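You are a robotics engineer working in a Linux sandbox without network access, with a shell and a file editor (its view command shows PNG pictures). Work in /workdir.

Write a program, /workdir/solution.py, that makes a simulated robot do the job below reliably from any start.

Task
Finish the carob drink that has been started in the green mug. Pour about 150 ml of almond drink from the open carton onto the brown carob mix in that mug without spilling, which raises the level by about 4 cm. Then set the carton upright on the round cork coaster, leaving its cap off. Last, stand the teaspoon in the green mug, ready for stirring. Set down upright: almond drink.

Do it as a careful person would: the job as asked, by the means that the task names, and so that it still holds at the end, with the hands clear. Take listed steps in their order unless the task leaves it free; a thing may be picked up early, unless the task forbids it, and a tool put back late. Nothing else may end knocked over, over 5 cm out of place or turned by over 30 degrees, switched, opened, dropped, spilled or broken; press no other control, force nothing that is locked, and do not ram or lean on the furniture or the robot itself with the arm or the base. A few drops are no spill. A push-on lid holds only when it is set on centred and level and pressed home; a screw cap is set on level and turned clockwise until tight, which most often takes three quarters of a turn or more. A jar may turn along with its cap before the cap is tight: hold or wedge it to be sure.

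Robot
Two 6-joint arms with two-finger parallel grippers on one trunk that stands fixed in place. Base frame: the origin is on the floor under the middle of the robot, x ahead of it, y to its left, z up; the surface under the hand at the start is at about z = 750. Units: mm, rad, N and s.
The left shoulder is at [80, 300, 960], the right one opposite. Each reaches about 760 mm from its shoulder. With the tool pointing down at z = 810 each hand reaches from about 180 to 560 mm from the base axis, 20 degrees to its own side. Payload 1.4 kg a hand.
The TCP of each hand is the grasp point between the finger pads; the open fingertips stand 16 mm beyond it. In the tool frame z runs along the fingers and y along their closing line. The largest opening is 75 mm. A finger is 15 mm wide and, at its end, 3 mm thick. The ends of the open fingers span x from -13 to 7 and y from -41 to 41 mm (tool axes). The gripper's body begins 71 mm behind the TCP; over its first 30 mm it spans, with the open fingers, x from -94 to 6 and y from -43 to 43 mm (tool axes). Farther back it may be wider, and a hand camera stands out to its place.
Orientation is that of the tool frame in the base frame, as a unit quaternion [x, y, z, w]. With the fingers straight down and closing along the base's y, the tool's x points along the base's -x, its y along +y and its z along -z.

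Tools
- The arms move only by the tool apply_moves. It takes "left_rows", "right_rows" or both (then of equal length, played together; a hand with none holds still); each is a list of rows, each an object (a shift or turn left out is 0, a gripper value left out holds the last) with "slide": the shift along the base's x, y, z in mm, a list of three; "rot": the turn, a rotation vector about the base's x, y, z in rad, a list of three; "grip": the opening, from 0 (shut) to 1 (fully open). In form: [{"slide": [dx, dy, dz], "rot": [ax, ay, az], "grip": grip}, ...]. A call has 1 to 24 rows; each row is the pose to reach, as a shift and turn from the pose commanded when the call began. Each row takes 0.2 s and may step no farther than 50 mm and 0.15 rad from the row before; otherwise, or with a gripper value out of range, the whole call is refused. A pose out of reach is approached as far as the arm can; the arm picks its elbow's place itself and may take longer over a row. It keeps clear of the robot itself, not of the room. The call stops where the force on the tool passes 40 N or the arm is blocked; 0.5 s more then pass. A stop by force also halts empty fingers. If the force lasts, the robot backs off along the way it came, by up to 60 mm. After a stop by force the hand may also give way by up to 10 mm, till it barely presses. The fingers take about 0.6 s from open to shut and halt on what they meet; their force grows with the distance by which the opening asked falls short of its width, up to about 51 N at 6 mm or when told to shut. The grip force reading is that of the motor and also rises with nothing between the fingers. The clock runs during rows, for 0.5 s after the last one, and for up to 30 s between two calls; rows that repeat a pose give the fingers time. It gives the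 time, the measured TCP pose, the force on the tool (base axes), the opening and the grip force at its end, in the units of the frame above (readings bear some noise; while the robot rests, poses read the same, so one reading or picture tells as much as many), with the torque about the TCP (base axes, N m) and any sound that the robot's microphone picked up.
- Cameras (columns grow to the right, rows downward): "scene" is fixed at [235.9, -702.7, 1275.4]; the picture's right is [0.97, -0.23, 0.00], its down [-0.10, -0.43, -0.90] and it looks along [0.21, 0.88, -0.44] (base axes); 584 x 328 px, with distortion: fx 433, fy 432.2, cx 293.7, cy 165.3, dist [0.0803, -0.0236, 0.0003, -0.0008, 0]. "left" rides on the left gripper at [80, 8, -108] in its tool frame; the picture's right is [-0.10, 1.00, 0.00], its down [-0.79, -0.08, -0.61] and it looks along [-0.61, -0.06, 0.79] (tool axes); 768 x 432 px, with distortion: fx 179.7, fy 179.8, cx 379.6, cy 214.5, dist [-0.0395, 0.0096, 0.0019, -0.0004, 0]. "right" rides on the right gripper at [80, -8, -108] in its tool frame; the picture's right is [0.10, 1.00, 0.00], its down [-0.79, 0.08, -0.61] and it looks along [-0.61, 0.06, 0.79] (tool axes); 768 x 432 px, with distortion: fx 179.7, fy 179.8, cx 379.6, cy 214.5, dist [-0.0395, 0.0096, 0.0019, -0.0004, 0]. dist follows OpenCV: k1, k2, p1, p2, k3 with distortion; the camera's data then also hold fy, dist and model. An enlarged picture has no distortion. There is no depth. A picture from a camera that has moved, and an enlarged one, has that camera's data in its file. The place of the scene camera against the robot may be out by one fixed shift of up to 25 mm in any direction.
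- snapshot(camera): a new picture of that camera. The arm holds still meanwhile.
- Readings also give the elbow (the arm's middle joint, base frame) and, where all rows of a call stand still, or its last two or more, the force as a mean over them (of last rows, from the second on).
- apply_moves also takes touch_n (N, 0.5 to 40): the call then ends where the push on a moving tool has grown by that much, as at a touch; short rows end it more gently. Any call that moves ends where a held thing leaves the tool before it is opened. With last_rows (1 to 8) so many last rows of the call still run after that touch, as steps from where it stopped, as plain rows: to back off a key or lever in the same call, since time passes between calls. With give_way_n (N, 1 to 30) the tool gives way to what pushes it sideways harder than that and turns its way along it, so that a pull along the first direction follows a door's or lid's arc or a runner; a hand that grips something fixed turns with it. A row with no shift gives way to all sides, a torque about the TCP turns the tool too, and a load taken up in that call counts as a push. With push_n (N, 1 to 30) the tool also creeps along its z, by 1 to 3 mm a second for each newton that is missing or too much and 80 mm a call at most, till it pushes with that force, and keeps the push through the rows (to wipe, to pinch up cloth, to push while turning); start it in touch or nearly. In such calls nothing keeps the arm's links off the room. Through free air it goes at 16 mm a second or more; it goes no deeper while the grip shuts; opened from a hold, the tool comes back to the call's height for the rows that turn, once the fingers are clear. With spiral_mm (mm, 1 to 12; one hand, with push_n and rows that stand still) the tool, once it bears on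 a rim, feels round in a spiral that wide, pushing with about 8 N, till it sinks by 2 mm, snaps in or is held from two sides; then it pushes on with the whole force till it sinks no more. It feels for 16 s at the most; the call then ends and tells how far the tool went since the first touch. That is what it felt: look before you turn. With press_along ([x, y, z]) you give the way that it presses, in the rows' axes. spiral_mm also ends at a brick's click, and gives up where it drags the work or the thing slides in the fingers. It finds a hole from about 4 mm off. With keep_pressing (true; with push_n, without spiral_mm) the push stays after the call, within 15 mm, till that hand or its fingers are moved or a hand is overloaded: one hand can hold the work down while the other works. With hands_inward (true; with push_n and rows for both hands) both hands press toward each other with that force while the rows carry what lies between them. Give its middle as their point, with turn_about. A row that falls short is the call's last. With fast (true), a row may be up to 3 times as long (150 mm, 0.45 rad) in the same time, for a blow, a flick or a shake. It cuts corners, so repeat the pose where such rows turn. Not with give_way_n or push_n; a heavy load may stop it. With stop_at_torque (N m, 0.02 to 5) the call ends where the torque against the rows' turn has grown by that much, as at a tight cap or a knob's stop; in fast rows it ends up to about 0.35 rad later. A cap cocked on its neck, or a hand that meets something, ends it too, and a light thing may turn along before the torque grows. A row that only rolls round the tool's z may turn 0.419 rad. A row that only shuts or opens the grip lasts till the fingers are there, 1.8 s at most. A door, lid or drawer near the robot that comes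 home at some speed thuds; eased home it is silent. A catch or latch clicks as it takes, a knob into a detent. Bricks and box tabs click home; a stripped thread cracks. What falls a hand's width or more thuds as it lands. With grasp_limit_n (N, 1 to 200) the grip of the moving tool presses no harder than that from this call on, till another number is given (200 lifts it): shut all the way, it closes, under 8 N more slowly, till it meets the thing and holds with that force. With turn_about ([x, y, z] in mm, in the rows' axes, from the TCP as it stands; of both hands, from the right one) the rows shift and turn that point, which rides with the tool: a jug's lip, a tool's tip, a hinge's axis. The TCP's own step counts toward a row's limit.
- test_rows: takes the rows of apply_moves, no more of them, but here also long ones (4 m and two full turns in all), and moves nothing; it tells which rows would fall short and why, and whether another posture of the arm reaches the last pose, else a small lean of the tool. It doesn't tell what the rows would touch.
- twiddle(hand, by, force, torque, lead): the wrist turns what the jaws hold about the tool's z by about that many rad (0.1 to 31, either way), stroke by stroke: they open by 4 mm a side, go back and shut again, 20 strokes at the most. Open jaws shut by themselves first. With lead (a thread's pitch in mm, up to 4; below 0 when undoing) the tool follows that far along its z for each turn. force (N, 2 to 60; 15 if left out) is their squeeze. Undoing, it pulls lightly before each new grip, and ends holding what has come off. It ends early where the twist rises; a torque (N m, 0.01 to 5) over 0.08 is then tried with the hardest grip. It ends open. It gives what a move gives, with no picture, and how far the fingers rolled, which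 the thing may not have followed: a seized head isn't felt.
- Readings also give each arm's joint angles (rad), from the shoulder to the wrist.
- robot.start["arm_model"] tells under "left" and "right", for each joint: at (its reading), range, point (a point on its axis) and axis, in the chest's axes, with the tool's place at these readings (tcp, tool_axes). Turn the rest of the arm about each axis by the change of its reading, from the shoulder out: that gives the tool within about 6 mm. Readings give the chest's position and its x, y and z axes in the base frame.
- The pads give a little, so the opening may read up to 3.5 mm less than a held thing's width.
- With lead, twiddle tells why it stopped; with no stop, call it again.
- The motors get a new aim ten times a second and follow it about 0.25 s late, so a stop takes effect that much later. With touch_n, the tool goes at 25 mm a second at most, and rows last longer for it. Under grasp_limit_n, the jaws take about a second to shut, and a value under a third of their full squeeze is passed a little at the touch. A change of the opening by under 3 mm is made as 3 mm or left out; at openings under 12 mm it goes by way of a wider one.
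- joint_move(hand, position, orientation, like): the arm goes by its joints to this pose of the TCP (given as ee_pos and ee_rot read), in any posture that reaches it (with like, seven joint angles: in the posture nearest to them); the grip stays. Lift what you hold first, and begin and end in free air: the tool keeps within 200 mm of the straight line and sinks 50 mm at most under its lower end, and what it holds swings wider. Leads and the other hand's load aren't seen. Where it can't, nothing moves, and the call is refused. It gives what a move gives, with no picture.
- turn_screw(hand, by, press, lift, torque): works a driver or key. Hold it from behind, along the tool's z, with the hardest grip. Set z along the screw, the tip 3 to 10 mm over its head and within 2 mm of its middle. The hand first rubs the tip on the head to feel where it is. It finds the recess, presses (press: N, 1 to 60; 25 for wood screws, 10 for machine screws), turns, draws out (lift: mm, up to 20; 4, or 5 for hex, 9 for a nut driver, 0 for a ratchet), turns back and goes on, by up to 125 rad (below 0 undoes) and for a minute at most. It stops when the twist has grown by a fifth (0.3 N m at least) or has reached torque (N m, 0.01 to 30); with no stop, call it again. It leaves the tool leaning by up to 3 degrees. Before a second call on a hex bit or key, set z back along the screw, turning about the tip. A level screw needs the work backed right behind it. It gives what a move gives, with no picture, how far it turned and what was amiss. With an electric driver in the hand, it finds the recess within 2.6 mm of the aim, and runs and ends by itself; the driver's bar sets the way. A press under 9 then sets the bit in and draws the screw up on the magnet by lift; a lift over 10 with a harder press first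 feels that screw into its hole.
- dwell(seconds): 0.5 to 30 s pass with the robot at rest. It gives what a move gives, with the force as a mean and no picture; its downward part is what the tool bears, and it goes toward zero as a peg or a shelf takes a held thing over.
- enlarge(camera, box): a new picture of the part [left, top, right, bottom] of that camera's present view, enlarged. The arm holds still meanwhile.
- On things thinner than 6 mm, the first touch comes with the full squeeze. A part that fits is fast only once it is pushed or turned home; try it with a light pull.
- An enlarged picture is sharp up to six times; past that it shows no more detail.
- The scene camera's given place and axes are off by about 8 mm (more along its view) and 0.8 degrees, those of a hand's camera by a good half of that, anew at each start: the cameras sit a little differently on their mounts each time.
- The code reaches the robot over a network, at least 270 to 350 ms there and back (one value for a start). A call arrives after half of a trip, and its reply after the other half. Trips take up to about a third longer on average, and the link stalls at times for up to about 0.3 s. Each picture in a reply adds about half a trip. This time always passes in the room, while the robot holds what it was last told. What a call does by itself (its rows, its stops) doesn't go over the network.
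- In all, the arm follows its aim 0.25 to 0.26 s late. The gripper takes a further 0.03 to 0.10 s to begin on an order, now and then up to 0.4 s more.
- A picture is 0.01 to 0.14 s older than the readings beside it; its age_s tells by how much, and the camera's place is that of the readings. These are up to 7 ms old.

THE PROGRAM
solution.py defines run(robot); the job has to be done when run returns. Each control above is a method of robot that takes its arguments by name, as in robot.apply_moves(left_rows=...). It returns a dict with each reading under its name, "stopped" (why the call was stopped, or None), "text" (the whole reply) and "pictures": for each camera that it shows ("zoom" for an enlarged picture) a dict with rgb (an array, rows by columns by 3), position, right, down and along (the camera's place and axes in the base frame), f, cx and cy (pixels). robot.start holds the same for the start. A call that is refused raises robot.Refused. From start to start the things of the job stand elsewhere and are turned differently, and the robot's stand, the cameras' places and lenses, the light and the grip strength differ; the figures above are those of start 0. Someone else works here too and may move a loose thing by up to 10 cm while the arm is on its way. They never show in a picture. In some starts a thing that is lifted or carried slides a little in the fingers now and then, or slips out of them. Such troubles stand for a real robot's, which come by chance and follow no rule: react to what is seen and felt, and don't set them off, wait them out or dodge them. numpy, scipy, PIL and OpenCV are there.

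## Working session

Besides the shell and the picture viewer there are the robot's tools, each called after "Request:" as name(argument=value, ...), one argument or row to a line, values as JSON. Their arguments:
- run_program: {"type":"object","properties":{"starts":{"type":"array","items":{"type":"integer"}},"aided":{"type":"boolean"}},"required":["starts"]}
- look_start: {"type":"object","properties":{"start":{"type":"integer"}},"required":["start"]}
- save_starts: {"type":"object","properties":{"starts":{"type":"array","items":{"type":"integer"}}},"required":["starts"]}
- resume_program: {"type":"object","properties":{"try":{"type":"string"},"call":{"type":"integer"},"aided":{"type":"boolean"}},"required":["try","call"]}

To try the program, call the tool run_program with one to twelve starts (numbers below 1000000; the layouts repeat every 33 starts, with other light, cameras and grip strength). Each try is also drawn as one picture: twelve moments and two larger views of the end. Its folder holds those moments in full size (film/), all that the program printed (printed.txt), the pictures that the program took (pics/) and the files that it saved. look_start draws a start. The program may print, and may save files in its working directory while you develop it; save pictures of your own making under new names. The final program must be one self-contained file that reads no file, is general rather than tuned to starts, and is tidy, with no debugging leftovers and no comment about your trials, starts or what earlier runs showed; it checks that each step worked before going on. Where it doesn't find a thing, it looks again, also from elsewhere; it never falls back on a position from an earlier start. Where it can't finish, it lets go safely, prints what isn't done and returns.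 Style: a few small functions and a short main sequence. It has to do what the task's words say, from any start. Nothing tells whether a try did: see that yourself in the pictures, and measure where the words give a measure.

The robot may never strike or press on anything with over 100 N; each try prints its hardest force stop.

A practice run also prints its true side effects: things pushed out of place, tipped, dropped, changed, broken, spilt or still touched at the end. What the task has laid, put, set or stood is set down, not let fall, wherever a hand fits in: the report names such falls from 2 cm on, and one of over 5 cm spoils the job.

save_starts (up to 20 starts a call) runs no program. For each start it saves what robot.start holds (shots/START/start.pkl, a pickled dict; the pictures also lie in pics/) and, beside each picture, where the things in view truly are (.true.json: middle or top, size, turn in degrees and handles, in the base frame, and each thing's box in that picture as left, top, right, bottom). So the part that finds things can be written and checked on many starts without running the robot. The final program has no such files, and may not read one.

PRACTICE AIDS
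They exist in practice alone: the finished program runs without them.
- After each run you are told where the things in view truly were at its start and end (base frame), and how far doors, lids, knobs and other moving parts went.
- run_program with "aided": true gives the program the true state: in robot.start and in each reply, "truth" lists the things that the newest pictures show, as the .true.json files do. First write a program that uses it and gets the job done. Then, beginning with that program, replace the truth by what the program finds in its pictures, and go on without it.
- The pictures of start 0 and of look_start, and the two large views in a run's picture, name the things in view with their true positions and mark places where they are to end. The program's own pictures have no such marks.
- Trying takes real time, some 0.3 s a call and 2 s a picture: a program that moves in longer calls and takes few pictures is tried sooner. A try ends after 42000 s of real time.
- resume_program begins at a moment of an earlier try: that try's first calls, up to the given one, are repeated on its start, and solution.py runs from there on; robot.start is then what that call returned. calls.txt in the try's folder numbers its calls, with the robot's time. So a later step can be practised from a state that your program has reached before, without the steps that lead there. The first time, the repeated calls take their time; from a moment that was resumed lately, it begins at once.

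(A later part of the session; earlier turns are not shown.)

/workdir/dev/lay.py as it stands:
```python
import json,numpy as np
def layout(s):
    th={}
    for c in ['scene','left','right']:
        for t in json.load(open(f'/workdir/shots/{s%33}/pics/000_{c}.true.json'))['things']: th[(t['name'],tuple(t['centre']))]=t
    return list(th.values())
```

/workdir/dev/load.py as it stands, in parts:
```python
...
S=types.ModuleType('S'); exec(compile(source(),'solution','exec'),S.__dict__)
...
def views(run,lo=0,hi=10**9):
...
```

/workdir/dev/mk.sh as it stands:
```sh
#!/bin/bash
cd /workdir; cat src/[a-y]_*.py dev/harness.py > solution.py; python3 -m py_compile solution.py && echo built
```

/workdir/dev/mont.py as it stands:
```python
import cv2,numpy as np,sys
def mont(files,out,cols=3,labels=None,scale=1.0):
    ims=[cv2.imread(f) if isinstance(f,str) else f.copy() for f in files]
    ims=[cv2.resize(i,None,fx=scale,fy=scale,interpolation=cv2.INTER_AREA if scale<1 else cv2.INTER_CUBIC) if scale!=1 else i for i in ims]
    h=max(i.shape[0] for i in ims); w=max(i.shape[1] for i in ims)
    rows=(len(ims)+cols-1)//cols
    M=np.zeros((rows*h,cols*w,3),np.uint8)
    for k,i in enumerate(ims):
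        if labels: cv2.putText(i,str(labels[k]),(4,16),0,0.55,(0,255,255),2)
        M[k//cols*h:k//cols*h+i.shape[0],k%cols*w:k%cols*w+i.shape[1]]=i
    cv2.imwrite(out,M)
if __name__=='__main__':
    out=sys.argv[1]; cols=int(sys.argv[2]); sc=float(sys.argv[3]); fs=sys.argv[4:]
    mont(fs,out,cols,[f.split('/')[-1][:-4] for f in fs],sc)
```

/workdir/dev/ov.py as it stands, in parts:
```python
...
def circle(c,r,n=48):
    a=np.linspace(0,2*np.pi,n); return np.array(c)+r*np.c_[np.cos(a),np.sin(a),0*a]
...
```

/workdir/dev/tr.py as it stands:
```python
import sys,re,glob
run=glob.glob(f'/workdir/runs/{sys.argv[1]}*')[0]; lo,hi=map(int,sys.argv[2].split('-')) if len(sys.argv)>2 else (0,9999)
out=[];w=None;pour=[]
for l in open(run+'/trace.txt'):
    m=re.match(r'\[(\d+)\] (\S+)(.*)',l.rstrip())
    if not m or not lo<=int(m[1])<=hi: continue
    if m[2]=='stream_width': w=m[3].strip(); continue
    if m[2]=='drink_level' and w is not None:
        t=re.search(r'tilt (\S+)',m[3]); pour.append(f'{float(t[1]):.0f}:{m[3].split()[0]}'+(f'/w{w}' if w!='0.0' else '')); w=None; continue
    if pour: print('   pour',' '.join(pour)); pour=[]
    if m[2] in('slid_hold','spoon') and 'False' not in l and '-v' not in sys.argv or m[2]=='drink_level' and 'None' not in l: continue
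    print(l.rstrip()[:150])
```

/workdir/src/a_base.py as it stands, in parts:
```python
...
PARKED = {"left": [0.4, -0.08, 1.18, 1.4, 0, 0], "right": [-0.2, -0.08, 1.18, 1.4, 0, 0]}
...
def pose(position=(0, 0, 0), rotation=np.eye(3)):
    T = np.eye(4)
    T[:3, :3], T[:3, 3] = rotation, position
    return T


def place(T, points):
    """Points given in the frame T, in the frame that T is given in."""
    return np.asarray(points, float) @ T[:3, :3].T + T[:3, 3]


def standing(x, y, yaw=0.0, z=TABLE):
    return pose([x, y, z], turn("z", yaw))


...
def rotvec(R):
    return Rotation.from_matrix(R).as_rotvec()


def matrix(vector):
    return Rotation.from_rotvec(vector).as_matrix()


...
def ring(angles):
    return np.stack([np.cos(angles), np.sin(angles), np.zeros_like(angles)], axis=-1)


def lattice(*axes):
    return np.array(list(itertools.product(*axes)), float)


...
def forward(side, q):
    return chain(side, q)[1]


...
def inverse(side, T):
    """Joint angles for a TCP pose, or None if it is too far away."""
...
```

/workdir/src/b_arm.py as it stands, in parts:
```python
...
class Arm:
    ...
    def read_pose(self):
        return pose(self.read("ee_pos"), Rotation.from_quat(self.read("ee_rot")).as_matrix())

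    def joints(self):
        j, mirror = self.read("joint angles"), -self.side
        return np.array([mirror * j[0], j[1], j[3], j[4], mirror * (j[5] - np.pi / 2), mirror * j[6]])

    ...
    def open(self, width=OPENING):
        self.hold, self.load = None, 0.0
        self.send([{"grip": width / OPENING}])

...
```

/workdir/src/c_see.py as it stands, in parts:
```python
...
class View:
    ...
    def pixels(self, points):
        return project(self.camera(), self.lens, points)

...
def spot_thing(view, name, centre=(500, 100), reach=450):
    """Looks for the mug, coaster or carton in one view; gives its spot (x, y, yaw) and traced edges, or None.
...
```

```bash
cd /workdir/dev; python3 - <<'E'
from load import *
import cv2
np.set_printoptions(precision=3,suppress=True,linewidth=200)
for run in ('039','036'):
    V,P=views(run,76,84)
    for i,p in P.items(): print(run,i,p.name,[k for k in p.kw],p.arms['left'].joints(), p.r['pictures']['zoom']['position'] if i in V else '', (p.arms['left'].read_pose()@p.arms['left'].mount)[:3,3], p.kw.get('box'))
    print(P[79].arms['left'].error, P[79].arms['left'].home)
    v=V[79]; print(S.spot_thing(v,'carton',np.r_[v.p.spots['carton'][:2],941],180) is not None)
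E
```

```text
039 77 apply_moves ['right_rows'] [ 0.393 -0.073  1.162  1.408 -0.009  0.012]  [ 213.875  374.719 1210.295] None
039 78 apply_moves ['left_rows'] [-0.538  0.677  0.449  1.36  -0.169  0.339]  [ 403.884  162.57  1157.715] None
039 79 enlarge ['camera', 'box'] [-0.538  0.677  0.449  1.36  -0.169  0.339] [ 404.1  163.  1157.6] [ 403.884  162.57  1157.715] [203, 0, 530, 189]
039 80 apply_moves ['left_rows'] [-0.267  0.634  0.806  0.819 -0.005 -0.037]  [ 481.006  189.212 1084.827] None
039 81 enlarge ['camera', 'box'] [-0.267  0.634  0.806  0.819 -0.005 -0.037] [ 481.   189.5 1084.6] [ 481.006  189.212 1084.827] [188, 0, 591, 190]
039 82 apply_moves ['left_rows'] [-0.527  0.005  1.3    1.211 -0.033 -0.115]  [ 247.219  186.054 1166.812] None
039 83 enlarge ['camera', 'box'] [-0.527  0.005  1.3    1.211 -0.033 -0.115] [ 247.7  186.5 1166.1] [ 247.219  186.054 1166.812] [187, 0, 570, 188]
039 84 apply_moves ['left_rows'] [-0.269  0.12   2.101 -0.431  0.211  0.019]  [431.447 195.931 971.462] None
[-0.003 -0.001  0.006  0.088  0.009  0.053 -0.727  1.142  3.407 -3.311 -0.896 -3.222 -0.004  0.005  0.002] [-0.     0.464  1.627  1.044 -0.009  0.005]
False
036 76 apply_moves ['left_rows'] [ 0.393 -0.073  1.162  1.408 -0.01   0.012]  [ 213.637  374.774 1210.519] None
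036 77 apply_moves ['right_rows'] [ 0.394 -0.073  1.162  1.408 -0.009  0.012]  [ 213.675  375.019 1210.195] None
036 78 apply_moves ['left_rows'] [-0.538  0.653  0.497  1.382 -0.166  0.335]  [ 396.092  166.906 1158.468] None
036 79 enlarge ['camera', 'box'] [-0.538  0.653  0.497  1.382 -0.166  0.335] [ 396.   167.2 1158. ] [ 396.092  166.906 1158.468] [222, 0, 531, 197]
036 80 apply_moves ['left_rows'] [-0.257  0.159  2.079 -0.394  0.236  0.058]  [435.27  203.156 962.177] None
036 81 apply_moves ['left_rows'] [-0.257  0.166  2.145 -0.534  0.236  0.026]  [436.814 198.813 951.595] None
036 82 enlarge ['camera', 'box'] [-0.257  0.166  2.145 -0.534  0.236  0.026] [437.1 198.9 949.7] [436.814 198.813 951.595] [208, 0, 517, 203]
036 83 apply_moves ['left_rows'] [-0.257  0.208  2.189 -0.59   0.236  0.026]  [432.425 199.825 928.125] None
036 84 apply_moves ['left_rows'] [-0.257  0.431  2.29  -0.916  0.234  0.024]  [433.3   199.722 849.911] None
[-0.003 -0.001  0.006  0.088  0.009  0.053 -0.727  1.142  3.407 -3.311 -0.896 -3.222 -0.004  0.005  0.002] [-0.     0.464  1.627  1.044 -0.009  0.005]
True
```

```bash
cd /workdir/dev; python3 - <<'E'
from load import *
from mont import mont
import cv2
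ims=[]
for run,i in (('039',79),('036',79),('039',81),('039',83)):
    V,P=views(run,i,i); v=V[i]; im=v.lens['rgb'][...,::-1].copy(); t=v.p.true
    pts=np.vstack([S.place(S.standing(*t['carton']),S.lattice([-45,45],[-30,30],[0,191])),np.r_[t['mug'][:2],845]+39*S.ring(np.arange(12)*np.pi/6)])
    for p in v.pixels(pts): cv2.circle(im,tuple(int(x) for x in p),4,(0,0,255),-1)
    ims.append(im); print(v.lens['age_s'] if 'age_s' in v.lens else list(v.lens), v.lens['f'],v.lens['cx'],v.lens['cy'],v.p.truth['almond drink carton']['centre'])
mont(ims,'m.png',2,None,0.7)
E
```

```text
0.05 391.3 412.5 490.7 [558.0, 134.0, 851.0]
0.033 376.2 390.0 471.8 [558.0, 134.0, 851.0]
0.034 327.7 364.1 444.6 [558.0, 134.0, 851.0]
0.027 345.0 385.5 458.5 [558.0, 134.0, 851.0]
```

View /workdir/dev/m.png

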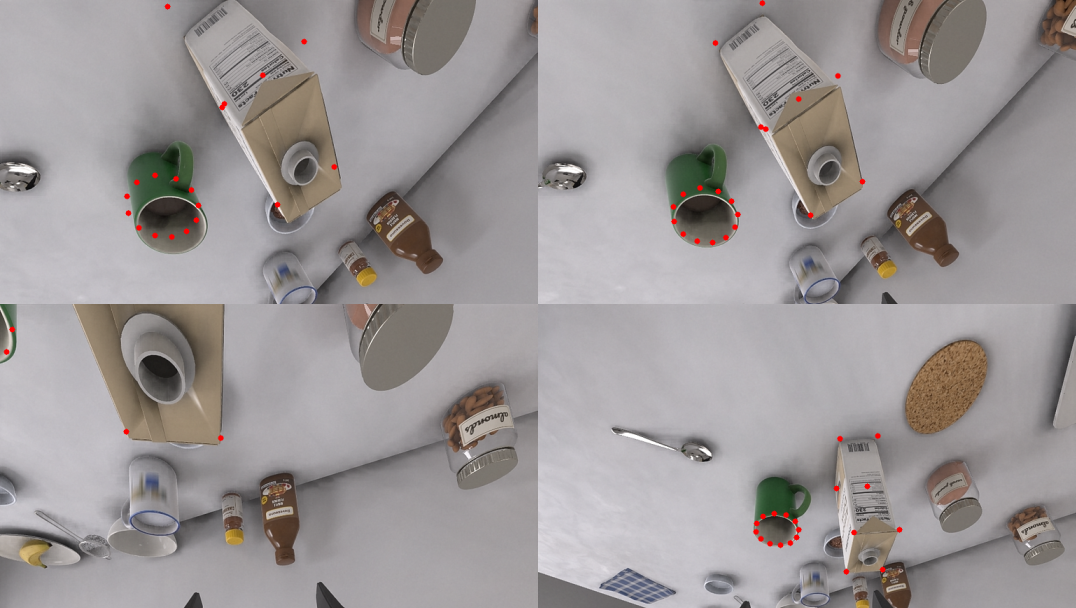

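```bash
cd /workdir/dev; sh mk.sh
```

```text
built
```

Request:
resume_program(
  try="036_start107",
  call=76,
  aided=true,
)

```text
start 107: the program ran to its end; ended at 280 s after 66 calls; force stops 0; side effects: none; picture: runs/040_start107/film.png
truly, at the start (base frame, mm): almond drink carton middle [363.0, 113.0, 851.0], turned 120.0 degrees; mug middle [526.0, 4.0, 797.0], turned 93.0 degrees; coaster middle [526.0, 279.0, 753.0], turned 5.0 degrees; teaspoon middle [359.0, -100.0, 757.0], turned 44.0 degrees; lid middle [350.0, 320.0, 755.0], turned -90.0 degrees; kitchen scale tare button middle [472.0, 441.0, 769.0], slid to -0.0 (shut 0.0, open 2.0); lid middle [675.0, 275.0, 849.0], turned -75.0 degrees; kitchen scale middle [555.0, 500.0, 759.0], turned -87.0 degrees; carob jar middle [675.0, 275.0, 801.0], turned -75.0 degrees; small dish middle [675.0, -345.0, 763.0], turned -90.0 degrees; napkin middle [561.0, -576.0, 752.0], its own corners [[489.0, -491.0, 751.0], [486.0, -503.0, 752.0], [494.0, -500.0, 753.0], [496.0, -499.0, 755.0]], 27% lying open; small dish middle [715.0, 40.0, 763.0], turned -90.0 degrees
truly, at the end (base frame, mm): almond drink carton middle [539.0, 144.0, 851.0], turned 148.0 degrees; mug middle [526.0, 4.0, 797.0], turned 93.0 degrees; coaster middle [526.0, 279.0, 753.0], turned 5.0 degrees; teaspoon middle [359.0, -100.0, 757.0], turned 44.0 degrees; lid middle [350.0, 320.0, 755.0], turned -90.0 degrees; kitchen scale tare button middle [472.0, 441.0, 769.0], slid to -0.0 (shut 0.0, open 2.0)
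truly, parts that move: kitchen scale tare button slides from 0 (shut) to 2 (open) mm: -0 at the start, -0 to -0 on the way, -0 at the end; syrup bottle flip lid turns from 0 (shut) to 150 (open) degrees: -0 at the start, -0 to -0 on the way, -0 at the end
pour_drink: the left hand lost what it held
pour_drink: the left arm was stopped: stopped in row 8 (left hand): the arm was blocked; the commanded pose is now the measured one
pour_drink: the left arm was stopped: stopped in row 8 (left hand): the arm was blocked; the commanded pose is now the measured one
```

```bash
cd /workdir/dev; python3 tr.py 040 | cut -c1-200
```

```text
[76] > pour_drink t=166.7
[76] > take_carton t=166.7
[79] sight left carton [563. 132.] err [ 5. -2.] -1deg
[87] grasp_carton True pitch 18 hold-grip [-1. -0. -1.] w 58.5
[89] !! stopped stopped in row 4 (left hand): the held thing left the tool; the commanded p
[89] lift_carton raised the left hand lost what it held
[89] take_carton raised the left hand lost what it held
[89] pour_drink raised the left hand lost what it held
[89] > let_go t=189.6
[93] > pour_drink t=197.3
[93] > take_carton t=197.3
[96] sight left carton [554. 134.] err [ 3. -2.] -0deg
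[103] grasp_carton False pitch 18
[105] sight left carton [559. 134.] err [ 3. -2.] -0deg
[113] grasp_carton True pitch 18 hold-grip [ 1. -0.  1.] w 58.1
[114] !! stopped stopped in row 8 (left hand): the arm was blocked; the commanded pose is no
[114] lift_carton raised the left arm was stopped: stopped in row 8 (left hand): the arm was blocked; the commanded pose is now the measured one
[114] take_carton raised the left arm was stopped: stopped in row 8 (left hand): the arm was blocked; the commanded pose is now the measured one
[114] pour_drink raised the left arm was stopped: stopped in row 8 (left hand): the arm was blocked; the commanded pose is now the measured one
[114] > let_go t=232.2
[118] set_down [547. 140.] aim [547. 139.]
[122] > pour_drink t=245.8
[122] > take_carton t=245.8
[125] sight left carton [550. 137.] err [ 1. -3.] -0deg
[133] grasp_carton True pitch 18 hold-grip [ 0. -0. -1.] w 58.1
[134] !! stopped stopped in row 8 (left hand): the arm was blocked; the commanded pose is no
[134] lift_carton raised the left arm was stopped: stopped in row 8 (left hand): the arm was blocked; the commanded pose is now the measured one
[134] take_carton raised the left arm was stopped: stopped in row 8 (left hand): the arm was blocked; the commanded pose is now the measured one
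[134] pour_drink raised the left arm was stopped: stopped in row 8 (left hand): the arm was blocked; the commanded pose is now the measured one
[134] > let_go t=266.0
[138] set_down [538. 142.] aim [539. 142.]
```

```bash
cd /workdir/dev; cat > cmd.py <<'E'
from load import *
from scipy.spatial.transform import Rotation as R
np.set_printoptions(precision=3, suppress=True, linewidth=200)
def P(r,h='left'): return S.pose(r[h+'_ee_pos'],R.from_quat(r[h+'_ee_rot']).as_matrix())
def commands(run):
    run=glob.glob(f'/workdir/runs/{run}*')[0]; L=pickle.load(open(run+'/log.pkl','rb')); _,marks,base=pickle.load(open(run+'/states.pkl','rb'))
    cmd=None; out=[]
    for i,(n,kw,r) in enumerate(L,base):
        if cmd is None: M=P(r); cmd=S.pose([400,300,900],R.from_quat([0,1,0,0]).as_matrix()); print(run,M[:3,3],r['left_ee_rot']); continue
        if 'left_rows' not in kw: continue
        rows=[S.pose(cmd[:3,3]+row.get('slide',0),S.matrix(row.get('rot',[0,0,0]))@cmd[:3,:3]) for row in kw['left_rows']]; cmd=rows[-1]; before=M; M=P(r)
        out.append((i,rows,before,M,marks.get(i+1,marks[i])['arms']['left']['load'],r['stopped']))
        if r['stopped']: break
    return out
if __name__=='__main__':
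  for run in sys.argv[1:]:
    for i,rows,B,M,load,st in commands(run):
        c=rows[-1]; qc,qm=S.inverse(1,c),S.inverse(1,M)
        if qc is not None and (i%2 or load or st): print(i,len(rows),'load %.1f'%load,(c-M)[:3,3].round(),'%.3f'%np.linalg.norm(S.rotvec(c[:3,:3]@M[:3,:3].T)),qc-qm,qm.round(1),'STOP' if st else '')
E
python3 cmd.py 031_start67
```

```text
/workdir/runs/031_start67 [308.1 302.5 885.1] [0.0, 1.0, 0.003, 0.006]
1 9 load 0.0 [94. -2. 19.] 0.013 [-0.006  0.353 -0.337 -0.027  0.003 -0.006] [ 0.  -0.4  1.9  1.2 -0.  -0. ] 
3 6 load 0.0 [91. -1. 15.] 0.018 [-0.111  0.519 -0.757  0.256 -0.065 -0.097] [ 0.4 -0.1  1.2  1.4 -0.   0. ] 
19 23 load 0.0 [91. -3. 18.] 0.021 [-0.219  0.283 -0.323 -0.183 -0.168 -0.253] [ 0.7 -0.1  0.9  1.4  1.1 -1.4] 
21 7 load 0.0 [92. -2. 16.] 0.014 [ 0.093  0.36  -0.378  0.022  0.09   0.049] [-0.3 -0.3  1.3  1.1  0.2 -1.5] 
23 24 load 0.0 [92. -2. 16.] 0.017 [ 0.176  0.357 -0.422 -0.009  0.13   0.136] [-0.6 -0.2  1.1  1.3 -0.8  0.9] 
27 16 load 0.0 [91. -3. 11.] 0.033 [-0.11   0.557 -0.822  0.297 -0.054 -0.102] [ 0.4 -0.1  1.2  1.4 -0.   0. ] 
35 5 load 0.0 [90. -1. 10.] 0.018 [ 0.08   0.281 -0.533  0.102  0.001  0.185] [-0.4  0.6  1.6  1.1 -1.  -1.9] 
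37 1 load 0.0 [91. -2. 11.] 0.013 [ 0.081  0.272 -0.528  0.112  0.005  0.168] [-0.4  0.6  1.7  1.  -1.  -1.8] 
39 6 load 11.5 [101.   4.  44.] 0.083 [ 0.081  0.237 -0.554  0.094 -0.078  0.207] [-0.4  0.6  1.7  1.1 -1.1 -1.8] 
40 3 load 10.2 [99.  7. 41.] 0.086 [ 0.083  0.261 -0.555  0.083 -0.084  0.209] [-0.4  0.5  1.6  1.2 -1.  -1.8] 
44 24 load 10.2 [116.  -9.  59.] 0.158 [ 0.064  0.286 -0.507  0.07   0.065  0.04 ] [-0.3  0.1  2.1  0.   0.1  0.2] 
45 2 load 9.3 [119. -10.  62.] 0.165 [ 0.063  0.289 -0.519  0.074  0.067  0.037] [-0.3  0.1  2.1 -0.   0.2  0.2] 
48 13 load 10.0 [109.  -7.  57.] 0.142 [ 0.146  0.187 -0.399  0.024  0.065  0.11 ] [-0.8  0.3  2.1 -0.2 -0.6  0.5] 
50 2 load 10.0 [106.  -6.  55.] 0.131 [ 0.146  0.183 -0.397  0.027  0.053  0.126] [-0.8  0.3  2.1 -0.2 -0.7  0.5] 
52 2 load 9.9 [104.  -4.  52.] 0.122 [ 0.148  0.171 -0.386  0.03   0.051  0.134] [-0.8  0.4  2.1 -0.2 -0.7  0.6] 
54 2 load 10.0 [103.  -2.  52.] 0.123 [ 0.149  0.162 -0.378  0.026  0.041  0.146] [-0.9  0.4  2.1 -0.2 -0.8  0.7] 
56 2 load 10.3 [101.  -2.  51.] 0.121 [ 0.149  0.156 -0.369  0.011  0.038  0.161] [-0.9  0.4  2.1 -0.2 -0.8  0.7] 
58 2 load 10.0 [99. -1. 49.] 0.122 [ 0.15   0.155 -0.369  0.013  0.031  0.164] [-0.9  0.5  2.1 -0.3 -0.9  0.8] 
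60 2 load 10.3 [98. -1. 48.] 0.114 [ 0.152  0.145 -0.361  0.007  0.035  0.178] [-0.9  0.5  2.1 -0.3 -1.   0.8] 
62 2 load 10.2 [96. -1. 47.] 0.114 [ 0.15   0.141 -0.356 -0.001  0.035  0.179] [-0.9  0.5  2.1 -0.4 -1.   0.9] 
64 2 load 9.9 [95. -1. 45.] 0.109 [ 0.153  0.138 -0.35  -0.007  0.041  0.186] [-0.9  0.6  2.1 -0.4 -1.1  1. ] 
67 19 load 8.8 [116. -10.  61.] 0.161 [ 0.058  0.284 -0.503  0.067  0.068  0.029] [-0.3  0.1  2.1 -0.1  0.2  0.2] 
72 3 load 9.0 [115. -11.  64.] 0.177 [ 0.044  0.265 -0.494  0.065  0.071  0.026] [-0.2  0.2  2.2 -0.3  0.4  0.3] 
75 12 load 8.8 [107.  -6.  52.] 0.130 [ 0.142  0.2   -0.4    0.033  0.065  0.106] [-0.8  0.3  2.1 -0.2 -0.5  0.6] 
77 2 load 9.3 [107.  -6.  54.] 0.132 [ 0.146  0.189 -0.395  0.033  0.062  0.114] [-0.8  0.3  2.1 -0.2 -0.6  0.6] 
79 2 load 9.8 [105.  -6.  53.] 0.126 [ 0.146  0.177 -0.391  0.037  0.063  0.124] [-0.8  0.3  2.1 -0.3 -0.7  0.7] 
81 2 load 9.1 [103.  -4.  50.] 0.117 [ 0.147  0.172 -0.386  0.048  0.058  0.12 ] [-0.8  0.4  2.1 -0.3 -0.7  0.8] 
83 2 load 9.5 [103.  -4.  50.] 0.119 [ 0.15   0.163 -0.382  0.041  0.054  0.133] [-0.9  0.4  2.1 -0.4 -0.8  0.8] 
85 2 load 9.7 [101.  -2.  50.] 0.114 [ 0.151  0.15  -0.378  0.054  0.052  0.134] [-0.9  0.5  2.1 -0.4 -0.8  0.9] 
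87 2 load 10.0 [99. -3. 49.] 0.116 [ 0.149  0.148 -0.37   0.034  0.052  0.144] [-0.9  0.5  2.1 -0.4 -0.9  1. ] 
89 2 load 10.0 [97. -2. 47.] 0.113 [ 0.15   0.14  -0.364  0.042  0.051  0.14 ] [-0.9  0.5  2.1 -0.5 -0.9  1. ] 
91 2 load 10.1 [96. -2. 46.] 0.108 [ 0.152  0.133 -0.361  0.043  0.059  0.139] [-0.9  0.5  2.1 -0.6 -1.   1.1] 
93 2 load 9.8 [95. -1. 44.] 0.103 [ 0.152  0.13  -0.353  0.043  0.064  0.136] [-0.9  0.5  2.1 -0.6 -1.   1.1] 
95 2 load 9.3 [94. -2. 42.] 0.095 [ 0.153  0.129 -0.349  0.043  0.072  0.135] [-0.9  0.6  2.1 -0.6 -1.   1.2] 
98 18 load 8.2 [112. -10.  60.] 0.153 [ 0.042  0.271 -0.497  0.082  0.057  0.02 ] [-0.2  0.2  2.2 -0.3  0.4  0.3] 
104 7 load 7.9 [124. -19.  97.] 0.271 [ 0.075  0.274 -0.621  0.076  0.073  0.018] [-0.5  0.5  1.8 -0.2 -0.  -0. ] STOP
```

```bash
cd /workdir/dev; cat > cmd2.py <<'E'
from load import *
from scipy.spatial.transform import Rotation as R
np.set_printoptions(precision=3, suppress=True, linewidth=200)
def P(r,h='left'): return S.pose(r[h+'_ee_pos'],R.from_quat(r[h+'_ee_rot']).as_matrix())
def commands(run):
    L=pickle.load(open(run+'/log.pkl','rb')); _,marks,base=pickle.load(open(run+'/states.pkl','rb'))
    cmd=None; out=[]; M=None
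    for i,(n,kw,r) in enumerate(L,base):
        if 'left_ee_pos' not in r: continue
        before,M=M,P(r); q=S.inverse(1,M)
        if 'left_rows' in kw and cmd is not None:
            rows=[S.pose(cmd[:3,3]+row.get('slide',0),S.matrix(row.get('rot',[0,0,0]))@cmd[:3,:3]) for row in kw['left_rows']]; cmd=rows[-1]
            a=marks.get(i+1,marks[i])['arms']['left']
            out.append((i,rows,before,M,a['load'],r['stopped'],a['error']))
            if r['stopped']: cmd=None
        if q is not None and abs(q-S.PARKED['left']).max()<0.06 and cmd is None: cmd=S.forward(1,q+[0,-0.025,-0.01,0.0,0,0])
    return out
def err(c,M): return np.linalg.norm((c-M)[:3,3]),np.linalg.norm(S.rotvec(c[:3,:3]@M[:3,:3].T))
if __name__=='__main__':
  for run in sorted(glob.glob('/workdir/runs/02[6-9]*')+glob.glob('/workdir/runs/0[34]*')):
    if '037' in run: continue
    try: C=commands(run)
    except Exception as e: continue
    ok=sorted([(err(rows[-1],M),i,len(rows),err(rows[-2],M) if len(rows)>1 else 0) for i,rows,B,M,load,st,e in C if not st],key=lambda x:-x[0][1])[:3]
    if not C: continue
    print(run[14:],'off',C[-1][6][1:4].round(3),' ok:',' '.join('%d:(%.0f %.2f)'%(i,*e) for e,i,n,e2 in ok))
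    for i,rows,B,M,load,st,e in C:
        if st and 'blocked' in st: print('      BLOCK',i,st[11:18],'of',len(rows),'vs before (%.0f %.2f)'%err(rows[-1],B),'vs after (%.0f %.2f)'%err(rows[-1],M),'after-before',(M-B)[:3,3].round())
E
python3 cmd2.py
```

```text
027_start4 off [-0.002  0.018  0.018]  ok: 45:(71 0.25) 69:(68 0.24) 70:(67 0.24)
027_start57 off [0.002 0.006 0.007]  ok: 58:(81 0.26) 85:(74 0.24) 86:(73 0.24)
      BLOCK 91 row 3 ( of 3 vs before (66 0.21) vs after (99 0.33) after-before [-11.   6. -31.]
027_start59 off [0.003 0.025 0.033]  ok: 58:(57 0.20) 84:(51 0.18) 85:(48 0.17)
027_start67 off [-0.003  0.019  0.055]  ok: 87:(75 0.26) 107:(70 0.26) 127:(66 0.24)
      BLOCK 88 row 3 ( of 3 vs before (102 0.30) vs after (110 0.39) after-before [-14.   4.  -4.]
      BLOCK 108 row 3 ( of 3 vs before (95 0.29) vs after (108 0.40) after-before [-16.   5.  -9.]
031_start50 off [0.005 0.013 0.022]  ok: 39:(60 0.22) 44:(62 0.21) 40:(58 0.21)
031_start57 off [0.003 0.006 0.004]  ok: 84:(77 0.25) 57:(73 0.24) 116:(69 0.23)
031_start62 off [0.018 0.011 0.011]  ok: 57:(67 0.23) 89:(66 0.23) 95:(59 0.22)
031_start67 off [-0.001  0.021  0.055]  ok: 72:(63 0.23) 137:(60 0.22) 45:(62 0.22)
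      BLOCK 104 row 7 ( of 7 vs before (150 0.36) vs after (98 0.32) after-before [ 53. -84. -21.]
036_start107 off [-0.001  0.006  0.088]  ok: 80:(15 0.05) 52:(11 0.04) 65:(11 0.04)
      BLOCK 88 row 6 ( of 6 vs before (84 0.22) vs after (84 0.27) after-before [-5.  1.  1.]
039_start107 off [-0.001  0.006  0.088]  ok: 92:(75 0.25) 146:(68 0.23) 117:(67 0.23)
      BLOCK 97 row 5 ( of 5 vs before (45 0.42) vs after (97 0.34) after-before [-26.  15. -50.]
      BLOCK 125 row 12  of 12 vs before (106 0.73) vs after (89 0.28) after-before [-31. -83. -34.]
      BLOCK 151 row 3 ( of 3 vs before (49 0.32) vs after (93 0.33) after-before [-19.   3. -41.]
040_start107 off [-0.001  0.006  0.088]  ok: 102:(85 0.26) 101:(83 0.25) 88:(74 0.24)
      BLOCK 114 row 8 ( of 8 vs before (79 0.22) vs after (79 0.26) after-before [-3.  2.  1.]
      BLOCK 134 row 8 ( of 8 vs before (79 0.22) vs after (79 0.27) after-before [-4.  3.  1.]
```

```bash
cd /workdir/dev; python3 - <<'E'
from cmd2 import *
C=commands('/workdir/runs/036_start107'); cmd0=[c for c in C if c[0]==86][0][1][-1]
def show(run,cmd,lo,hi):
    L=pickle.load(open(f'/workdir/runs/{run}/log.pkl','rb')); _,marks,base=pickle.load(open(f'/workdir/runs/{run}/states.pkl','rb'))
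    for i,(n,kw,r) in enumerate(L,base):
        if 'left_rows' not in kw or not lo<=i<=hi: continue
        rows=[S.pose(cmd[:3,3]+row.get('slide',0),S.matrix(row.get('rot',[0,0,0]))@cmd[:3,:3]) for row in kw['left_rows']]; cmd=rows[-1]; M=P(r); qm=S.inverse(1,M)
        Q=np.array([S.inverse(1,c) for c in rows])
        print(run[:3],i,len(rows),'L %.1f'%marks.get(i+1,marks[i])['arms']['left']['load'],'z %.0f'%M[2,3],'err %.0f %.3f'%err(cmd,M),'q',qm[1:4],'dq end',(Q[-1]-qm)[1:4],'dq peak',(Q.min(0)-qm)[1:4],'F',r['left_force'][2],(r['stopped'] or '')[11:18])
        if r['stopped']: return
show('038_start107',cmd0,88,110)
for run,lo,hi in (('039_start107',90,97),('039_start107',115,125),('040_start107',86,89),('040_start107',100,114)):
    C=commands('/workdir/runs/'+run); show(run,[c for c in C if c[0]<lo][-1][1][-1],lo,hi)
E
```

```text
038 89 9 L 10.5 z 894 err 24 0.086 q [ 0.415  2.304 -0.864] dq end [-0.027  0.013 -0.073] dq peak [-0.073 -0.008 -0.156] F -0.9 
038 90 9 L 13.7 z 908 err 51 0.170 q [ 0.378  1.966 -0.184] dq end [-0.055  0.007 -0.122] dq peak [-0.119 -0.033 -0.668] F -3.3 
038 92 15 L 10.5 z 891 err 39 0.104 q [ 0.425  2.232 -0.743] dq end [0.022 0.039 0.044] dq peak [-0.181 -0.22  -0.269] F 9.0 
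038 93 10 L 12.7 z 898 err 57 0.198 q [ 0.357  2.24  -0.636] dq end [-0.043 -0.001 -0.153] dq peak [-0.098 -0.037 -0.167] F -4.0 
038 94 9 L 13.1 z 934 err 52 0.178 q [ 0.388  1.824 -0.033] dq end [-0.055  0.008 -0.13 ] dq peak [-0.15  -0.042 -0.672] F -4.8 
038 96 14 L 10.5 z 896 err 40 0.108 q [ 0.429  2.245 -0.799] dq end [0.027 0.036 0.047] dq peak [-0.189 -0.355 -0.258] F 7.1 
038 97 9 L 12.6 z 902 err 57 0.193 q [ 0.365  2.256 -0.704] dq end [-0.045 -0.003 -0.144] dq peak [-0.101 -0.038 -0.157] F -2.9 
038 98 7 L 13.7 z 929 err 56 0.182 q [ 0.385  1.853 -0.064] dq end [-0.055 -0.001 -0.126] dq peak [-0.15  -0.051 -0.667] F -4.9 
038 100 15 L 10.5 z 896 err 36 0.098 q [ 0.413  2.247 -0.766] dq end [0.029 0.026 0.043] dq peak [-0.182 -0.34  -0.274] F 9.0 
038 101 8 L 12.3 z 903 err 58 0.200 q [ 0.355  2.244 -0.662] dq end [-0.042 -0.005 -0.153] dq peak [-0.096 -0.041 -0.166] F -4.4 
038 102 6 L 13.2 z 934 err 55 0.179 q [ 0.383  1.838 -0.054] dq end [-0.054 -0.001 -0.123] dq peak [-0.148 -0.05  -0.648] F -5.1 
038 104 13 L 12.6 z 901 err 36 0.097 q [ 0.395  2.199 -0.662] dq end [0.022 0.034 0.041] dq peak [-0.165 -0.302 -0.254] F 6.8 
038 105 11 L 2.7 z 904 err 80 0.268 q [ 0.331  2.207 -0.544] dq end [-0.052 -0.017 -0.198] dq peak [-0.118 -0.062 -0.204] F -1.6 row 11 
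039 90 1 L 0.0 z 890 err 8 0.038 q [ 0.474  2.299 -0.966] dq end [-0.016  0.04  -0.06 ] dq peak [-0.016  0.04  -0.06 ] F 2.9 
039 92 8 L 9.1 z 900 err 75 0.248 q [ 0.432  2.285 -0.897] dq end [-0.068  0.004 -0.184] dq peak [-0.099 -0.032 -0.213] F -7.8 
039 93 6 L 7.6 z 944 err 62 0.208 q [ 0.319  2.016 -0.325] dq end [-0.056  0.004 -0.156] dq peak [-0.091 -0.04  -0.549] F -4.0 
039 97 5 L 4.4 z 894 err 97 0.337 q [ 0.37   2.293 -0.739] dq end [-0.064 -0.009 -0.266] dq peak [-0.138 -0.199 -0.317] F -2.8 row 5 (
039 115 1 L 0.0 z 890 err 4 0.026 q [ 0.398  2.441 -1.033] dq end [ 0.001  0.021 -0.044] dq peak [ 0.001  0.021 -0.044] F -0.7 
039 117 8 L 8.9 z 902 err 67 0.227 q [ 0.346  2.426 -0.959] dq end [-0.051 -0.01  -0.164] dq peak [-0.08  -0.044 -0.202] F -10.1 
039 118 6 L 7.8 z 938 err 58 0.204 q [ 0.213  2.234 -0.491] dq end [-0.041 -0.005 -0.155] dq peak [-0.074 -0.047 -0.466] F -4.0 
039 122 5 L 7.9 z 923 err 62 0.219 q [ 0.351  2.286 -0.824] dq end [-0.032 -0.011 -0.176] dq peak [-0.146 -0.042 -0.228] F -7.0 
039 125 12 L 5.9 z 889 err 89 0.277 q [ 0.461  2.067 -0.438] dq end [-0.069 -0.018 -0.211] dq peak [-0.22  -0.051 -0.503] F -2.3 row 12 
040 86 1 L 0.0 z 890 err 9 0.037 q [ 0.471  2.306 -0.971] dq end [-0.016  0.036 -0.057] dq peak [-0.016  0.036 -0.057] F 5.3 
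040 88 8 L 8.8 z 902 err 74 0.245 q [ 0.424  2.29  -0.899] dq end [-0.063  0.002 -0.184] dq peak [-0.094 -0.034 -0.213] F -8.3 
040 89 6 L 0.0 z 1009 err 11 0.007 q [ 0.263  2.037 -0.541] dq end [-0.005  0.044 -0.04 ] dq peak [-0.039  0.001 -0.369] F -0.4 row 4 (
040 100 2 L 0.0 z 986 err 2 0.022 q [ 0.173  2.228 -0.612] dq end [-0.     0.019 -0.031] dq peak [-0.     0.019 -0.031] F 2.7 
040 101 6 L 0.0 z 979 err 83 0.248 q [ 0.374  2.293 -1.128] dq end [0.051 0.055 0.144] dq peak [-0.159 -0.017  0.144] F 9.0 
040 102 1 L 0.0 z 981 err 85 0.255 q [ 0.375  2.293 -1.139] dq end [0.05  0.054 0.155] dq peak [0.05  0.054 0.155] F 8.2 
040 103 3 L 0.0 z 983 err 51 0.160 q [ 0.289  2.281 -0.945] dq end [0.017 0.037 0.109] dq peak [0.017 0.037 0.034] F 3.9 
040 104 11 L 0.0 z 1052 err 5 0.027 q [0.623 0.747 1.358] dq end [-0.021  0.018 -0.014] dq peak [-0.278  0.018 -1.962] F 0.2 
040 106 11 L 0.0 z 1011 err 13 0.044 q [ 0.165  2.077 -0.403] dq end [-0.027  0.02  -0.037] dq peak [-0.027 -1.178 -0.037] F -0.5 
040 107 2 L 0.0 z 1006 err 3 0.028 q [ 0.167  2.138 -0.509] dq end [ 0.001  0.026 -0.054] dq peak [ 0.001  0.026 -0.054] F 1.9 
040 109 2 L 0.0 z 981 err 3 0.030 q [ 0.212  2.179 -0.573] dq end [-0.003  0.023 -0.05 ] dq peak [-0.003  0.023 -0.05 ] F 1.4 
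040 110 6 L 0.0 z 901 err 4 0.028 q [ 0.442  2.283 -0.911] dq end [ 0.002  0.02  -0.049] dq peak [-0.194 -0.053 -0.049] F 1.7 
040 111 2 L 0.0 z 890 err 4 0.028 q [ 0.476  2.291 -0.953] dq end [ 0.003  0.02  -0.05 ] dq peak [ 0.003  0.02  -0.05 ] F 3.0 
040 112 1 L 0.0 z 891 err 3 0.021 q [ 0.477  2.294 -0.962] dq end [ 0.002  0.017 -0.041] dq peak [ 0.002  0.017 -0.041] F -0.1 
040 114 8 L 2.9 z 892 err 79 0.261 q [ 0.441  2.284 -0.871] dq end [-0.058 -0.018 -0.186] dq peak [-0.089 -0.052 -0.213] F -1.2 row 8 (
```

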